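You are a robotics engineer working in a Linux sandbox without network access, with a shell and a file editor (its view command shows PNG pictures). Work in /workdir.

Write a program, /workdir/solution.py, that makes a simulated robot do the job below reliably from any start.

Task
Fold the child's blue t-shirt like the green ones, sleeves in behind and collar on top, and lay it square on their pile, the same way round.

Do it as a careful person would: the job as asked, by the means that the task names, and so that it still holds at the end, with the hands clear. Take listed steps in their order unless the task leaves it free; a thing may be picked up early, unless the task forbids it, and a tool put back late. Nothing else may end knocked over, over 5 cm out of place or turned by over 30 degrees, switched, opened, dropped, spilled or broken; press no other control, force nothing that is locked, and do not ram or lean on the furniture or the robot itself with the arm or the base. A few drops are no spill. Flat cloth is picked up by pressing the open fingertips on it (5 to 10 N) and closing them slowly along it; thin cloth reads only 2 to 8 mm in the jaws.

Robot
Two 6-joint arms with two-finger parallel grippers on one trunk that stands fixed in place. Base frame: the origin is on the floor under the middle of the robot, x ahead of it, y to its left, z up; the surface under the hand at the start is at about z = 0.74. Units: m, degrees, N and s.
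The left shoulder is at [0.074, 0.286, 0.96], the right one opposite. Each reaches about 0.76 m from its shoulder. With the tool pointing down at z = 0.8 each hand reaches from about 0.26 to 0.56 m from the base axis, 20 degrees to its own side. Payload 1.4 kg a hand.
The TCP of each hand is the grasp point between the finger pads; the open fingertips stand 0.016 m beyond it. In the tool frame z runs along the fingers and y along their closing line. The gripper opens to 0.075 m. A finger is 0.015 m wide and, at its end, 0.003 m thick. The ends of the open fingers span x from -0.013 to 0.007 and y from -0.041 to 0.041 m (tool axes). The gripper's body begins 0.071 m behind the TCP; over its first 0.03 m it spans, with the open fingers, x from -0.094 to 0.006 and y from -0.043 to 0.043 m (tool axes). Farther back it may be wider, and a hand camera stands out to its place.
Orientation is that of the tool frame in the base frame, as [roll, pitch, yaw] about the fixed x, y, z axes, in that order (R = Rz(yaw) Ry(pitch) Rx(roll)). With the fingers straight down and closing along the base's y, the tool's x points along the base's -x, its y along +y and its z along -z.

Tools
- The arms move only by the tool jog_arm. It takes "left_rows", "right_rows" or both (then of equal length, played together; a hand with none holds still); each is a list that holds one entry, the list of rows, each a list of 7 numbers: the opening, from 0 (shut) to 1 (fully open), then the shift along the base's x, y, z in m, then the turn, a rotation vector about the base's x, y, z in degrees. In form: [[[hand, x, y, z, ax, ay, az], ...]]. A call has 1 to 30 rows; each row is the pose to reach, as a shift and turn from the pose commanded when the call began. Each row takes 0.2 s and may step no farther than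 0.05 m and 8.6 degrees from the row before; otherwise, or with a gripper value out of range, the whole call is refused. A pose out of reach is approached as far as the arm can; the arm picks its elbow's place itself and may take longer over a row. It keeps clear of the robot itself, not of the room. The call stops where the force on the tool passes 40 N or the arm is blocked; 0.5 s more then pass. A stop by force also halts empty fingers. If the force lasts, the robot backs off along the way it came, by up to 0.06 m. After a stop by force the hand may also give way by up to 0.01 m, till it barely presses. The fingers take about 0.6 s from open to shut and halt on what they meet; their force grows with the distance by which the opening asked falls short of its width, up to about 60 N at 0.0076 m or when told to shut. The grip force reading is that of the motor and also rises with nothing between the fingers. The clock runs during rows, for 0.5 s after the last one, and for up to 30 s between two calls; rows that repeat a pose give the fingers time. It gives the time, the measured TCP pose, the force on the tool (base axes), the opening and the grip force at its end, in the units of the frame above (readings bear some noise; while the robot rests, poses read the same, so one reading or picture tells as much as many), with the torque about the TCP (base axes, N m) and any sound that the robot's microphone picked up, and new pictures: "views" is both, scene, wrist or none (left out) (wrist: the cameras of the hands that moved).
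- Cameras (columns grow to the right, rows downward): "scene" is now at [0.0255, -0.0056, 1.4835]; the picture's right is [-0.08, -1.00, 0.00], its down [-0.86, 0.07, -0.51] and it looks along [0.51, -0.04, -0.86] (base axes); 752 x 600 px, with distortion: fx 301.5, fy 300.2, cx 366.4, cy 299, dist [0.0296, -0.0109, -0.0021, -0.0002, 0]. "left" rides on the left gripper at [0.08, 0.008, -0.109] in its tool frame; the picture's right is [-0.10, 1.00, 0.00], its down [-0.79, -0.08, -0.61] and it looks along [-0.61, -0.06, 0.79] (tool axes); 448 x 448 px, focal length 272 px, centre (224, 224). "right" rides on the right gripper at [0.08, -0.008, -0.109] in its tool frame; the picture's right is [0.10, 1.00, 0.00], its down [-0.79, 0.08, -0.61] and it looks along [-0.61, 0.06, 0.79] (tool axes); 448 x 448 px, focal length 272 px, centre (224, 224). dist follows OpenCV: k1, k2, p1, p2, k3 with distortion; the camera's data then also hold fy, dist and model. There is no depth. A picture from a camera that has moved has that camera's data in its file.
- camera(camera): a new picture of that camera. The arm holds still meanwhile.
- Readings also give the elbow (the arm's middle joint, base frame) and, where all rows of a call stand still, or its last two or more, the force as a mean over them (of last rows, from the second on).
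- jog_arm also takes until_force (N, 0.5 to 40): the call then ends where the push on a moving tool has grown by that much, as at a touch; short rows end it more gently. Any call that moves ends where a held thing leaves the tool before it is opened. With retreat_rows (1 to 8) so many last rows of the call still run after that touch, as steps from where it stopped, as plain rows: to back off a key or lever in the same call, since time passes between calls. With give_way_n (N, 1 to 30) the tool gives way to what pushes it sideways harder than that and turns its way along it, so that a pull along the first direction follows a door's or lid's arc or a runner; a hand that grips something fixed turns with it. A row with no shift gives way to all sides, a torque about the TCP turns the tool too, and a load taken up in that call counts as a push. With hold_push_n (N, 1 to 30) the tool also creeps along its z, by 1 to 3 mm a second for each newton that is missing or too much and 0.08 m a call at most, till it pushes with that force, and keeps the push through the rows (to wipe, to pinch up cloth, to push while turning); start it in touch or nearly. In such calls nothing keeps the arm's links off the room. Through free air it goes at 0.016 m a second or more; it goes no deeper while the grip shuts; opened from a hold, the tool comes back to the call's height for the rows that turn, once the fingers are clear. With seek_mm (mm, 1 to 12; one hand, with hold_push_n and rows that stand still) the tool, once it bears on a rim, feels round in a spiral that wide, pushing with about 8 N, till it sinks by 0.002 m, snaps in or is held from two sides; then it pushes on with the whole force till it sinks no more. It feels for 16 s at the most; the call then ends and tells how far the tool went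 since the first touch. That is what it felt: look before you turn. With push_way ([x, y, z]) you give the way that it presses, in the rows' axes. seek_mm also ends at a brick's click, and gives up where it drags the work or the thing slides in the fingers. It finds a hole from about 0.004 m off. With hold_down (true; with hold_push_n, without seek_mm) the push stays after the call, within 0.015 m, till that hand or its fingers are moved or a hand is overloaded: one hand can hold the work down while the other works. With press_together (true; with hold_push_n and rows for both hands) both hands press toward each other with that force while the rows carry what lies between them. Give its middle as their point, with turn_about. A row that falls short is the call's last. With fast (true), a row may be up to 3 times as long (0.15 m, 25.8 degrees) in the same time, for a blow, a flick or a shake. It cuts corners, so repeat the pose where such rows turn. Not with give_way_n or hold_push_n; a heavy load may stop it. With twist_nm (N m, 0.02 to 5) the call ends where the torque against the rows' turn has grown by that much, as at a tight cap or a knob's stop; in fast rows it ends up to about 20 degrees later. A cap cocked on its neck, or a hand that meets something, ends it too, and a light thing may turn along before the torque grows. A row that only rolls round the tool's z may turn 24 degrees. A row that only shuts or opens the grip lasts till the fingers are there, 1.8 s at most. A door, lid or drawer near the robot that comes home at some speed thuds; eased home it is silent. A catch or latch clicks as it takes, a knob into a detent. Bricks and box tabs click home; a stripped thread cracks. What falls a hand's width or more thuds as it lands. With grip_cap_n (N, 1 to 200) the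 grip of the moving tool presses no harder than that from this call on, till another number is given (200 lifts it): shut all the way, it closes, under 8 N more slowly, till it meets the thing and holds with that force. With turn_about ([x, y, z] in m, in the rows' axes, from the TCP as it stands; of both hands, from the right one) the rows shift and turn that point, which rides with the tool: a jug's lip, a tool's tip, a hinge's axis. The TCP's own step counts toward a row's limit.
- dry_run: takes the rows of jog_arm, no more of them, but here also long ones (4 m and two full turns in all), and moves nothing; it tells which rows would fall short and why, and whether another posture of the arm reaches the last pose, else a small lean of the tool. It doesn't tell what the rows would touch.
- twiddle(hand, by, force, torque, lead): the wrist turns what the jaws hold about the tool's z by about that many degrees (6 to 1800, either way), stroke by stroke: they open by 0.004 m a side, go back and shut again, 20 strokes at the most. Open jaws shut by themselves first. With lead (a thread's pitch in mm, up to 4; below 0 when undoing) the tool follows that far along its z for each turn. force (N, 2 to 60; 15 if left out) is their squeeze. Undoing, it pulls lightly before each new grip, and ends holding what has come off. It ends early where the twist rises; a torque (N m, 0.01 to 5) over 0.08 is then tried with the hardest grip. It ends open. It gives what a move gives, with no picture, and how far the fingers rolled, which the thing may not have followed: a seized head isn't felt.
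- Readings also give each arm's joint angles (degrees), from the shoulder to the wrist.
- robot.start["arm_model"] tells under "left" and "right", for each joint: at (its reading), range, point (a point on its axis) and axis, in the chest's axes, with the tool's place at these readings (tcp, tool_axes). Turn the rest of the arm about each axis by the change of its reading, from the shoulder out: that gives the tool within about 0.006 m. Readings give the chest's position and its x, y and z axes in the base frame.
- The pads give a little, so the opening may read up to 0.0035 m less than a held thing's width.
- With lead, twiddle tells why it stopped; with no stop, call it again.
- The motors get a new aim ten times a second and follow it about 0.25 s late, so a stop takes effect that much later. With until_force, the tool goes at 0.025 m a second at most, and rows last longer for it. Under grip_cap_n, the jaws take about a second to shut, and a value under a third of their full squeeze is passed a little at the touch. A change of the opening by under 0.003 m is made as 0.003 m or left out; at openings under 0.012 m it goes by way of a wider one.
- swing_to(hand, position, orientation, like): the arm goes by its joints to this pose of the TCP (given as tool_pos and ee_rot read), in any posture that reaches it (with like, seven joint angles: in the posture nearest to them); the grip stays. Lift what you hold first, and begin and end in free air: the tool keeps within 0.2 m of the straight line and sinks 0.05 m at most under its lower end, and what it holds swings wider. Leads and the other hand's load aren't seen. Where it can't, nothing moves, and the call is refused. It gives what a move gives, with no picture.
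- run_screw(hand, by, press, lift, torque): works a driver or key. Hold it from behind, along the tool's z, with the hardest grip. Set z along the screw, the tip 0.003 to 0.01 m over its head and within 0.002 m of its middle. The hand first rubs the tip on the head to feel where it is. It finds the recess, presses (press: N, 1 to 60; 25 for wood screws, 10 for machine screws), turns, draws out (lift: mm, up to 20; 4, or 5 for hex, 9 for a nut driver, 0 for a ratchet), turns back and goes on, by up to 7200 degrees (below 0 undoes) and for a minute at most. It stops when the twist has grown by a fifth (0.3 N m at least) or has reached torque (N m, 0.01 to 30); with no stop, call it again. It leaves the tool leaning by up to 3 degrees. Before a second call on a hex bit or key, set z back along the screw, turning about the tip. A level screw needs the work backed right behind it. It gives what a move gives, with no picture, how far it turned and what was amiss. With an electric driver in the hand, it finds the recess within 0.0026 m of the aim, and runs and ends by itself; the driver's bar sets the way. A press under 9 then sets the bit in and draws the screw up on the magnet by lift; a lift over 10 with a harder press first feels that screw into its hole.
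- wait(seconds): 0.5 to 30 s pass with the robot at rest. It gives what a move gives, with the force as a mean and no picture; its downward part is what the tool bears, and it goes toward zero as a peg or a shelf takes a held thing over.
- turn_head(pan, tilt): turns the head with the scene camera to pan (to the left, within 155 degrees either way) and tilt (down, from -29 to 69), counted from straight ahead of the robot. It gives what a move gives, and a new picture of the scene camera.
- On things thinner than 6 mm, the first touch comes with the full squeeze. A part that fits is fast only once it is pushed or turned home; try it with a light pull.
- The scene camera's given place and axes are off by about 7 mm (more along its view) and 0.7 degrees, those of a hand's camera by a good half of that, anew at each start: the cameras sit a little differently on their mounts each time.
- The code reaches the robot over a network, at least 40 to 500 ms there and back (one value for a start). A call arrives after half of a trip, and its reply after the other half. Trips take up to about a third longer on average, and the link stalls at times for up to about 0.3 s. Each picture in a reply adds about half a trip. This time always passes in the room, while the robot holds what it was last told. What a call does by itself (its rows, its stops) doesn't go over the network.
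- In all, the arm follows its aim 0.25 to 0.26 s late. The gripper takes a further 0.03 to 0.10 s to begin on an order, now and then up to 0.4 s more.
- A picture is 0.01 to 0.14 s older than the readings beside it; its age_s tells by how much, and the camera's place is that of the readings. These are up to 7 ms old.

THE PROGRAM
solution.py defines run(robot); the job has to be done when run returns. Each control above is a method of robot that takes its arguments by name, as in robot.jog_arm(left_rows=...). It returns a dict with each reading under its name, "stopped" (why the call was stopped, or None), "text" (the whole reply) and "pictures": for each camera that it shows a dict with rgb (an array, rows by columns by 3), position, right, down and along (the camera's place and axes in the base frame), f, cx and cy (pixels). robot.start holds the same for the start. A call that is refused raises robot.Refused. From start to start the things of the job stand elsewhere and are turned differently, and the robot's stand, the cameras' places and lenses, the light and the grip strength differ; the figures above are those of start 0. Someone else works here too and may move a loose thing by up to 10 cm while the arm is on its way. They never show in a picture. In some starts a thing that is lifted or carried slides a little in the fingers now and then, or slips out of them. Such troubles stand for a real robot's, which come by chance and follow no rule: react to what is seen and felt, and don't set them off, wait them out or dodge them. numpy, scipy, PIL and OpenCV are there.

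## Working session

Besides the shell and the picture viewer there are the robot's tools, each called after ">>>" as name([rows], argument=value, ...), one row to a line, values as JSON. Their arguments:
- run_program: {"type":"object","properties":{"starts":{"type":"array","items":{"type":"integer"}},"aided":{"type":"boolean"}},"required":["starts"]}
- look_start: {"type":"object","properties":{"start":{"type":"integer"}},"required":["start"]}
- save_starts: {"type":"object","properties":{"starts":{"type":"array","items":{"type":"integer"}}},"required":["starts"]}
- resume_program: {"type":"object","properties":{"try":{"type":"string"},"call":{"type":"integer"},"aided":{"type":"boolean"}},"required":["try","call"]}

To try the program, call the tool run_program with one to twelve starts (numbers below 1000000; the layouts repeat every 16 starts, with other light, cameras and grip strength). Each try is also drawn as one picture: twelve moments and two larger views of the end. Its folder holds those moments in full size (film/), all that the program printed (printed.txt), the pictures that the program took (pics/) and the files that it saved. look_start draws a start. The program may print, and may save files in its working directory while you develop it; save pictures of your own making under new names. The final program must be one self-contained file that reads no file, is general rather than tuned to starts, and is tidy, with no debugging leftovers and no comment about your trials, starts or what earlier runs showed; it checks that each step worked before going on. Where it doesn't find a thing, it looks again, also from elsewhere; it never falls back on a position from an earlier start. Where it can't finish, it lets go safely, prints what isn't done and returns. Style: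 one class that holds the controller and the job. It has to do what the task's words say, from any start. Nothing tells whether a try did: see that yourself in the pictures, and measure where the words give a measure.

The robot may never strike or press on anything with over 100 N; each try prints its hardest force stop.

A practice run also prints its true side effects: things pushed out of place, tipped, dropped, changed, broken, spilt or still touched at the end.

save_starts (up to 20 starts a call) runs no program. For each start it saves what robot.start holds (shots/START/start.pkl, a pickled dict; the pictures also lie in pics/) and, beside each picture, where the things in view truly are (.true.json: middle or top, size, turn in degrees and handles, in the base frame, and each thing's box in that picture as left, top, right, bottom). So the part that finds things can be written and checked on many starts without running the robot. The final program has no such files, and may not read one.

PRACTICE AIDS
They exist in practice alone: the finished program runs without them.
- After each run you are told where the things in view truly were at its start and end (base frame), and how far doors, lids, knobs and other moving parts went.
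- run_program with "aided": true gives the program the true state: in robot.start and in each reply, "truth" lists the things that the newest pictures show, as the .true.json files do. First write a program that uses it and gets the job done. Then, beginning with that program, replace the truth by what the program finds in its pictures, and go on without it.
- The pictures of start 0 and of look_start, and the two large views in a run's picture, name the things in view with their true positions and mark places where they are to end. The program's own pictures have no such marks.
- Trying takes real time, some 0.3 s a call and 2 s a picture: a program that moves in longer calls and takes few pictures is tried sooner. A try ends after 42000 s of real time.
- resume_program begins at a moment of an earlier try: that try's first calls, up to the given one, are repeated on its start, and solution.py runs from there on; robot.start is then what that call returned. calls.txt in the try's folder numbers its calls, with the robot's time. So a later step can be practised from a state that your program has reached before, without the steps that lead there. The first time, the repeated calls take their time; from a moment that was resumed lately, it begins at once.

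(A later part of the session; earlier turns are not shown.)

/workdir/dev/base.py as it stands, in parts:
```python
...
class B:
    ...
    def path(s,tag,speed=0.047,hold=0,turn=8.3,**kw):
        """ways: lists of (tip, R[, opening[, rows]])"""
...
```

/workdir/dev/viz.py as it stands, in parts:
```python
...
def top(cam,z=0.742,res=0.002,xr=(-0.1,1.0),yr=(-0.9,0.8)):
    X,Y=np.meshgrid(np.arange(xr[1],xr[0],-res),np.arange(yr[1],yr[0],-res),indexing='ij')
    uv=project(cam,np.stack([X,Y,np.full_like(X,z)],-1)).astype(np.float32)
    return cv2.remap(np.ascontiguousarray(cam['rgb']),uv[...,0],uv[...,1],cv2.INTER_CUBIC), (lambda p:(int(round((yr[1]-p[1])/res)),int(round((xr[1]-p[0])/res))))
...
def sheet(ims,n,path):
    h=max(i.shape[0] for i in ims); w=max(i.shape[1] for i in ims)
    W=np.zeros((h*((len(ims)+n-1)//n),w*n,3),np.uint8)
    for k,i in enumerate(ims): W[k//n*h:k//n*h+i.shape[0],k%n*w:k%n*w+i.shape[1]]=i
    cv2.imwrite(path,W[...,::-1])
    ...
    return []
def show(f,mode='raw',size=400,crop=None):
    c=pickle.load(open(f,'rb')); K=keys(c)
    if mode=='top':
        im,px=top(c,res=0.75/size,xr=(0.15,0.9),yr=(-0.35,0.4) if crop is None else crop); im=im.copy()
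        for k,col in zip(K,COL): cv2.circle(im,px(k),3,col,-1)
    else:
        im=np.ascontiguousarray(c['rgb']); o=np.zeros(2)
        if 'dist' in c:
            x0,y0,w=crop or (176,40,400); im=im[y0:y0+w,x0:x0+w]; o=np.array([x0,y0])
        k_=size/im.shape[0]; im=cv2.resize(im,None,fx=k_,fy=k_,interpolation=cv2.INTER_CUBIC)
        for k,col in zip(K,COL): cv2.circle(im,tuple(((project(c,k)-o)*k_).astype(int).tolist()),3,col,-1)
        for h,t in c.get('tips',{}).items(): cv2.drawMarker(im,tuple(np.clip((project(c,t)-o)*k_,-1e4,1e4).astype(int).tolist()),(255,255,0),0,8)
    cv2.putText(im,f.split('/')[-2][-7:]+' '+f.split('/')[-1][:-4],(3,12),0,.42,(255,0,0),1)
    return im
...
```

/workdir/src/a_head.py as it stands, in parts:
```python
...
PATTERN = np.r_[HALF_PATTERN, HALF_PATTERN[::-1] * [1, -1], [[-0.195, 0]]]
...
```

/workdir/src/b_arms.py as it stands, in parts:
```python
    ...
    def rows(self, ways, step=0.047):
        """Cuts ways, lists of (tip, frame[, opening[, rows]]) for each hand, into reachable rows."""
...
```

```bash
cd /workdir && for d in runs/034_*; do echo "== $d"; grep -E "VARIANT|ITER|STOP|FLAT|STRIP|PACKET|FETCH|^ON|Error|out of reach|dry|put_down" $d/log.txt | sed 's/np.float64//g; s/array//g' | sed -E 's/([0-9]\.[0-9]{3})[0-9]+/\1/g' | cut -c1-130 | uniq | head -34; done
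```

```text
== runs/034_start32
VARIANT cuff False steep True
ITER None
ITER turned
ITER laid
FLAT (([0.286, 0.049]), -6.153, (0.9))
FLAT (([0.286, 0.051]), -6.432, (0.907))
STRIP (([0.498, 0.022]), (0.451), (0.185))
PACKET Pile(centre=([0.572, 0.025]), heading=(-9.398), length=(0.211), width=(0.200)) {'name': 'blue t-shirt', 'centre': [0.562, 0
FETCH True Pile(centre=([0.337, 0.054]), heading=(-6.639), length=(0.220), width=(0.180))
ON True
== runs/034_start34
VARIANT cuff True steep True
ITER None
ITER turned
ITER laid
FLAT (([0.313, 0.002]), 1.791, (0.932))
FLAT (([ 0.319, -0.012]), 3.485, (0.942))
put_down<fold_over t=159.3 w=1790 |l [0.673 0.157 0.751] e[14 -5 14] F[1 0 2] w38.0 |r [ 0.2   -0.551  0.989] e[ 0 -1 -1] F[-1  2 
rest<put_down t=163.4 w=1808 |l [0.2   0.548 0.979] e[ 0 -2 -1] F[-1 -3 -3] w38.0
STRIP (([0.519, 0.004]), (0.427), (0.172))
put_down<fold_collar t=221.8 w=2296 |l [0.32  0.041 0.747] e[8 2 0] F[2 2 0] w38.0 |r [ 0.328 -0.083  0.75 ] e[ 4 -4  3] F[ 2 -3  
rest<put_down t=227.9 w=2313 |l [0.2   0.549 0.979] e[ 0 -1 -1] F[-2 -4 -2] w38.0 |r [ 0.2  -0.55  0.98] e[0 0 0] F[-1  3 -2] w38.
== runs/034_start35
VARIANT cuff False steep False
ITER None
ITER turned
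ITER laid
FLAT (([0.303, 0.015]), -1.305, (0.905))
FLAT (([0.298, 0.014]), -1.661, (0.935))
put_down<fold_over t=184.7 w=1983 |l [0.666 0.141 0.75 ] e[14 -3 13] F[-9  2  3] w37.8 |r [ 0.2  -0.55  0.99] e[0 0 0] F[-1  2 -1]
rest<put_down t=189.0 w=2002 |l [0.199 0.55  0.98 ] e[-1  0  0] F[-2 -5 -4] w37.8
put_down<fold_over t=199.3 w=2064 |l [0.661 0.137 0.75 ] e[13 -4 13] F[ 5 -2  1] w37.8 |r [ 0.2   -0.549  0.999] e[ 0  1 -1] F[-1 
rest<put_down t=203.5 w=2089 |l [0.198 0.55  0.979] e[-2  0 -1] F[-1 -5 -3] w37.8
put_down<fold_over t=213.7 w=2162 |l [0.657 0.141 0.75 ] e[13 -2 12] F[ 1 -1  2] w37.8 |r [ 0.2  -0.55  1.01] e[0 0 0] F[-1  2 -1]
rest<put_down t=217.9 w=2195 |l [0.201 0.551 0.979] e[ 1  1 -1] F[-4 -5 -4] w37.8 |r [ 0.201 -0.55   0.979] e[ 1  0 -1] F[ 3 -2  0
STRIP (([0.505, 0.031]), (0.448), (0.227))
PACKET Pile(centre=([0.602, 0.026]), heading=(3.186), length=(0.208), width=(0.230)) {'name': 'blue t-shirt', 'centre': [0.597, 0.
FETCH True Pile(centre=([0.37 , 0.007]), heading=(4.328), length=(0.217), width=(0.180))
ON True
== runs/034_start38
VARIANT cuff True steep False
ITER None
     dry left hand would fall short: row 12, 13, 14, 15, 16, 17, 18 (row 12: joint 6 at its end (1 is at the shoulder); short by 0
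put_down<hang t=96.9 w=931 |r [ 0.687 -0.253  0.741] e[ 7 -2  4] F[1 1 0] w38.0
rest<put_down t=100.8 w=1033 |r [ 0.202 -0.55   0.978] e[ 2  0 -2] F[ 3 -2  2] w38.0
let_go<put_down t=106.0 w=1082 |l [0.197 0.552 0.98 ] e[-3  2  0] F[-2 -6 -3] w37.6
ITER None
     dry left hand would fall short: row 12, 13, 14, 15, 16, 17, 18 (row 12: joint 6 at its end (1 is at the shoulder); short by 0
     dry left hand would fall short: row 13, 14, 15, 16, 17 (row 13: joint 6 at its end (1 is at the shoulder); short by 0.019 m a
     dry left hand would fall short: row 12, 13, 14, 15, 16, 17, 18 (row 12: joint 6 at its end (1 is at the shoulder); short by 0
     dry left hand would fall short: row 13, 14, 15, 16, 17 (row 13: joint 6 at its end (1 is at the shoulder); short by 0.019 m a
     dry left hand would fall short: row 12, 13, 14, 15, 16, 17, 18 (row 12: joint 6 at its end (1 is at the shoulder); short by 0
put_down<hang t=117.8 w=1231 |r [ 0.688 -0.254  0.741] e[ 7 -5  4] F[-2  0  1] w38.0
rest<put_down t=121.9 w=1338 |r [ 0.198 -0.549  0.979] e[-2  1 -1] F[-3  5 -5] w38.0
let_go<put_down t=127.2 w=1399 |l [0.201 0.548 0.981] e[ 1 -2  1] F[ 1  0 -2] w38.0
ITER None
     dry left hand would fall short: row 12, 13, 14, 15, 16, 17, 18 (row 12: joint 6 at its end (1 is at the shoulder); short by 0
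     dry left hand would fall short: row 13, 14, 15, 16, 17 (row 13: joint 6 at its end (1 is at the shoulder); short by 0.019 m a
     dry left hand would fall short: row 12, 13, 14, 15, 16, 17, 18 (row 12: joint 6 at its end (1 is at the shoulder); short by 0
ITER None
     dry right hand would fall short: row 12, 13, 14, 15, 16, 17 (row 12: joint 6 at its end (1 is at the shoulder); short by 0.02
put_down<drag_in t=170.6 w=1939 |r [ 0.2  -0.55  0.99] e[0 0 0] F[ 0  3 -2] w38.0
put_down<drag_in t=173.8 w=1994 |l [0.529 0.177 0.77 ] e[ 0 -3  0] F[-10   2   0] w8.6
let_go<put_down t=183.1 w=2089 |l [0.199 0.551 0.978] e[-1  1 -2] F[ 0 -2 -1] w37.6
ITER None
== runs/034_start39
VARIANT cuff False steep True
ITER None
ITER turned
ITER laid
FLAT (([0.284, 0.013]), -1.261, (0.92))
FLAT (([0.279, 0.005]), -0.004, (0.89))
STRIP (([0.48 , 0.014]), (0.425), (0.193))
PACKET Pile(centre=([0.562, 0.009]), heading=(-0.356), length=(0.210), width=(0.207)) {'name': 'blue t-shirt', 'centre': [0.557, -
FETCH True Pile(centre=([0.339, 0.001]), heading=(1.034), length=(0.218), width=(0.179))
ON True
== runs/034_start40
VARIANT cuff True steep True
ITER None
     dry left hand would fall short: row 12, 13, 14, 15, 16, 17 (row 12: joint 6 at its end (1 is at the shoulder); short by 0.02 
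ITER turned
ITER laid
FLAT (([0.286, 0.022]), -2.107, (0.965))
FLAT (([0.286, 0.029]), -2.417, (0.987))
put_down<fold_over t=191.7 w=2171 |l [0.631 0.149 0.747] e[11 -4  9] F[0 0 1] w38.0 |r [ 0.2   -0.548  0.989] e[ 0  2 -1] F[-2  6 
rest<put_down t=195.8 w=2194 |l [0.2   0.55  0.981] e[0 0 1] F[-2 -6 -3] w38.0
STRIP (([0.486, 0.016]), (0.430), (0.165))
put_down<fold_collar t=254.2 w=2579 |l [0.276 0.079 0.747] e[-2  2 -1] F[2 0 0] w38.0
rest<put_down t=260.3 w=2653 |l [0.2  0.55 0.98] e[0 0 0] F[ 0 -4 -3] w38.0
let_go<put_down t=267.3 w=2673 |r [ 0.21  -0.527  0.975] e[0 1 0] F[-1  1 -2] w37.0
let_go<put_down t=268.2 w=2674 |r [ 0.2   -0.548  0.98 ] e[0 2 0] F[-2  4 -2] w37.0
== runs/034_start41
VARIANT cuff False steep False
ITER None
ITER turned
ITER None
     dry left hand would fall short: row 12, 13, 14, 15, 16 (row 12: joint 6 at its end (1 is at the shoulder); short by 0.023 m a
     dry right hand would fall short: row 12, 13, 14, 15, 16 (row 12: joint 6 at its end (1 is at the shoulder); short by 0.02 m a
     dry left hand would fall short: row 12, 13, 14, 15, 16 (row 12: joint 6 at its end (1 is at the shoulder); short by 0.023 m a
     dry right hand would fall short: row 12, 13, 14, 15, 16 (row 12: joint 6 at its end (1 is at the shoulder); short by 0.019 m 
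     dry left hand would fall short: row 12, 13, 14, 15, 16 (row 12: joint 6 at its end (1 is at the shoulder); short by 0.02 m an
ITER laid
FLAT (([0.275, 0.007]), -2.412, (0.79))
FLAT (([0.277, 0.003]), -3.757, (0.822))
STRIP (([0.486, 0.011]), (0.439), (0.206))
PACKET Pile(centre=([0.613, 0.014]), heading=(4.422), length=(0.219), width=(0.185)) {'name': 'blue t-shirt', 'centre': [0.598, 0.
FETCH True Pile(centre=([ 0.361, -0.01 ]), heading=(-0.283), length=(0.224), width=(0.180))
ON True
== runs/034_start43
VARIANT cuff True steep False
ITER None
ITER turned
ITER laid
FLAT (([0.29 , 0.043]), -4.652, (0.922))
FLAT (([0.3  , 0.048]), -5.720, (0.945))
STRIP (([0.493, 0.034]), (0.419), (0.170))
put_down<fold_collar t=204.6 w=2268 |l [0.292 0.084 0.746] e[ 0  2 -2] F[ 2  0 -1] w38.1
rest<put_down t=210.3 w=2345 |l [0.2  0.55 0.98] e[0 0 0] F[-1 -4 -2] w38.1
let_go<put_down t=217.6 w=2383 |r [ 0.212 -0.528  0.976] e[2 1 0] F[-3  4 -4] w37.5
let_go<put_down t=218.4 w=2384 |r [ 0.202 -0.548  0.98 ] e[2 2 0] F[-3  5 -5] w37.5
== runs/034_start44
VARIANT cuff False steep False
ITER None
ITER turned
ITER laid
FLAT (([0.291, 0.052]), -4.939, (0.877))
FLAT (([0.301, 0.047]), -4.182, (0.897))
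STRIP (([0.506, 0.034]), (0.447), (0.187))
put_down<fold_collar t=178.7 w=1978 |l [0.293 0.104 0.747] e[ 0 13  0] F[3 2 2] w37.8 |r [ 0.283 -0.032  0.746] e[-12 -12   0] F[ 
rest<put_down t=184.8 w=1993 |l [0.202 0.548 0.978] e[ 2 -2 -2] F[-1 -2 -1] w38.0 |r [ 0.201 -0.55   0.979] e[ 1  0 -1] F[-4  4 -3
== runs/034_start45
VARIANT cuff True steep True
ITER None
ITER turned
ITER laid
FLAT (([0.294, 0.051]), -6.697, (0.917))
FLAT (([0.297, 0.038]), -4.349, (0.972))
put_down<fold_over t=178.8 w=1916 |l [0.667 0.15  0.751] e[15 -4 14] F[ 4 -1  1] w37.9 |r [ 0.2   -0.549  0.99 ] e[0 1 0] F[ 0  1 
rest<put_down t=183.0 w=1935 |l [0.2   0.55  0.981] e[0 0 1] F[2 1 0] w37.9
put_down<fold_over t=192.5 w=1984 |l [0.664 0.153 0.751] e[15 -3 14] F[ 7 -3 -1] w37.9 |r [ 0.2  -0.55  1.  ] e[0 0 0] F[-1  2 -2]
rest<put_down t=196.6 w=2000 |l [0.202 0.549 0.98 ] e[ 2 -1  0] F[ 0 -3 -2] w37.9
put_down<fold_over t=206.1 w=2050 |l [0.667 0.155 0.751] e[14 -3 14] F[ 3 -1  1] w37.9 |r [ 0.199 -0.549  1.01 ] e[-1  1  0] F[-1 
rest<put_down t=210.2 w=2068 |l [0.202 0.549 0.98 ] e[ 2 -1  0] F[-3 -5 -4] w37.9 |r [ 0.201 -0.55   0.98 ] e[1 0 0] F[ 3 -3  0] w
STRIP (([0.503, 0.053]), (0.441), (0.247))
put_down<fold_collar t=237.0 w=2319 |r [ 0.304 -0.036  0.747] e[1 2 0] F[ 5  4 -3] w37.9
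rest<put_down t=243.1 w=2404 |r [ 0.202 -0.549  0.98 ] e[2 1 0] F[-2  4 -2] w37.9
let_go<put_down t=249.9 w=2433 |l [0.204 0.55  0.981] e[4 0 1] F[ 0 -3 -2] w37.2
== runs/034_start46
VARIANT cuff False steep True
ITER None
ITER turned
ITER laid
FLAT (([0.271, 0.038]), -3.569, (0.977))
put_down<smooth t=116.6 w=1333 |l [0.378 0.265 0.744] e[ 0 -2 -2] F[-3  1  0] w38.0
rest<put_down t=119.8 w=1422 |l [0.2   0.549 0.979] e[ 0 -1 -1] F[-1 -2 -4] w38.0
let_go<put_down t=124.0 w=1459 |r [ 0.199 -0.548  0.981] e[-1  2  1] F[ 2 -1  0] w38.0
FLAT (([0.266, 0.034]), -3.453, (0.972))
STRIP (([0.483, 0.016]), (0.456), (0.190))
PACKET Pile(centre=([0.558, 0.008]), heading=(-0.291), length=(0.219), width=(0.196)) {'name': 'blue t-shirt', 'centre': [0.55, 0.
FETCH True Pile(centre=([ 0.324, -0.   ]), heading=(3.346), length=(0.224), width=(0.184))
ON True
== runs/034_start47
VARIANT cuff False steep False
ITER None
ITER turned
ITER laid
FLAT (([0.299, 0.001]), 0.225, (0.96))
FLAT (([ 0.299, -0.002]), 0.860, (0.977))
STRIP (([0.507, 0.008]), (0.434), (0.184))
PACKET Pile(centre=([0.635, 0.011]), heading=(5.185), length=(0.220), width=(0.183)) {'name': 'blue t-shirt', 'centre': [0.622, 0.
FETCH True Pile(centre=([ 0.394, -0.026]), heading=(7.538), length=(0.217), width=(0.179))
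ON True
```

```bash
cd /workdir && cat > dev/lanes.py <<'E'
"""lanes.py RUN SIZE PATTERN [starts]: one row per lane"""
import sys,glob,re; sys.path.insert(0,'/workdir/dev'); import viz,numpy as np
run,size,pat=sys.argv[1],int(sys.argv[2]),sys.argv[3]; rows=[]
for d in sorted(glob.glob(f'/workdir/runs/{run}_*')):
    if len(sys.argv)>4 and d.split('start')[-1] not in sys.argv[4:]: continue
    rows.append([viz.show(f,'top',size) for f in sorted(glob.glob(d+'/p*scene*.pkl')) if re.search(pat,f.split('/')[-1])])
n=min(max(map(len,rows)),2000//size); blank=np.zeros((size,size,3),np.uint8)
viz.sheet([i for r in rows for i in (r[-n:]+[blank]*n)[:n]],n,'/workdir/tmp/r.png')
E
ls runs/034_start32/*.pkl | xargs -n1 basename | tr '\n' ' '; python dev/lanes.py 034 220 'spread'  32 34 35 38 39 40 41
```

```text
p001_scene_prepare.pkl p008_scene_prepare.pkl p009_scene_spread.pkl p011_scene_spread.pkl p013_scene_turn_over.pkl p014_scene_spread.pkl p016_scene_turn_over.pkl p017_scene_spread.pkl p019_scene_spread.pkl p021_scene_fold_sides.pkl p023_scene_fold_sides.pkl p025_scene_fold_sides.pkl p027_scene_fold_collar.pkl p028_scene_packet.pkl p030_scene_fetch_pile.pkl p032_scene_on.pkl p034_scene_home.pkl state.pkl 
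```

View /workdir/tmp/r.png

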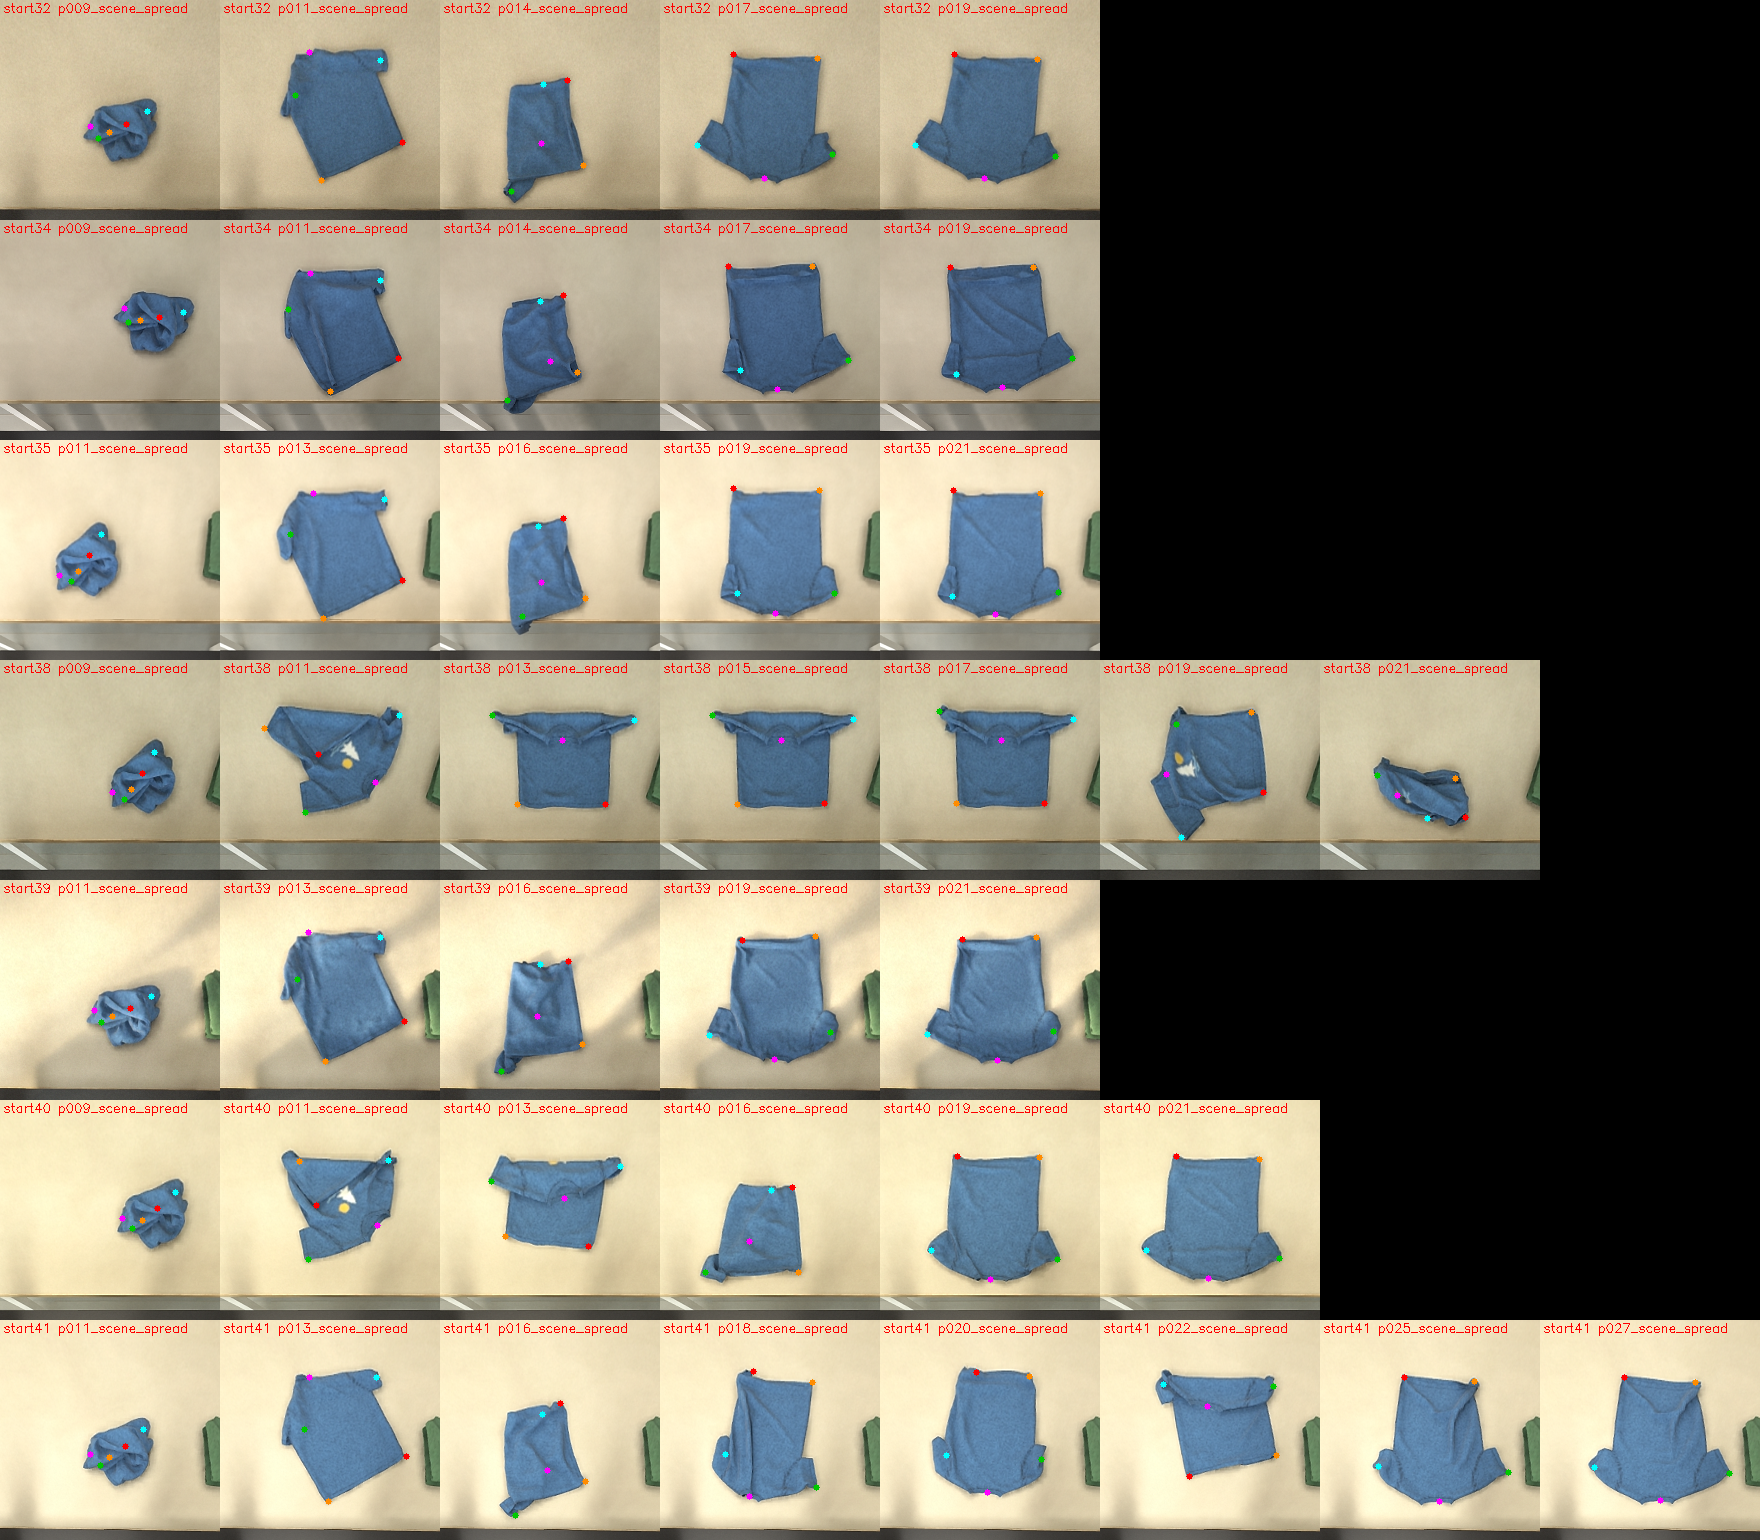

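```bash
cd /workdir && python - <<'E'
s=open('dev/lanes.py').read()
s=s.replace("viz.show(f,'top',size)","viz.show(f,'top',size,zoom=Z)").replace("rows=[]","rows=[]; import os; Z=os.environ.get('Z')")
open('dev/lanes.py','w').write(s)
s=open('dev/viz.py').read()
s=s.replace("def show(f,mode='raw',size=400,crop=None):","def show(f,mode='raw',size=400,crop=None,zoom=None):")
s=s.replace("        im,px=top(c,res=0.75/size","        if zoom:\n            w=float(zoom); b=[t for t in c['truth'] if 'blue' in t['name']][0]; x,y=b['centre'][:2]\n            im,px=top(c,z=b['centre'][2],res=w/size,xr=(x-w/2,x+w/2-1e-6),yr=(y-w/2,y+w/2-1e-6)); im=im.copy()\n        else: im,px=top(c,res=0.75/size")
open('dev/viz.py','w').write(s)
E
Z=0.52 python dev/lanes.py 034 250 'fold_sides|fold_collar|packet|_on|home' 32 35 39 41 46 47; cp tmp/r.png tmp/r1.png;  Z=0.52 python dev/lanes.py 034 250 'fold_sides|fold_collar|packet|_on|home' 34 40 43 44 45; ls runs/034_start3[25]/*.pkl | xargs -n1 basename | tr '\n' ' '
```

```text
p001_scene_prepare.pkl p008_scene_prepare.pkl p009_scene_spread.pkl p011_scene_spread.pkl p013_scene_turn_over.pkl p014_scene_spread.pkl p016_scene_turn_over.pkl p017_scene_spread.pkl p019_scene_spread.pkl p021_scene_fold_sides.pkl p023_scene_fold_sides.pkl p025_scene_fold_sides.pkl p027_scene_fold_collar.pkl p028_scene_packet.pkl p030_scene_fetch_pile.pkl p032_scene_on.pkl p034_scene_home.pkl state.pkl p001_scene_prepare.pkl p008_scene_prepare.pkl p010_scene_prepare.pkl p011_scene_spread.pkl p013_scene_spread.pkl p015_scene_turn_over.pkl p016_scene_spread.pkl p018_scene_turn_over.pkl p019_scene_spread.pkl p021_scene_spread.pkl p023_scene_fold_sides.pkl p025_scene_fold_sides.pkl p027_scene_fold_sides.pkl p029_scene_fold_sides.pkl p031_scene_fold_sides.pkl p033_scene_fold_collar.pkl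 p034_scene_packet.pkl p036_scene_fetch_pile.pkl p038_scene_on.pkl p040_scene_home.pkl state.pkl 
```

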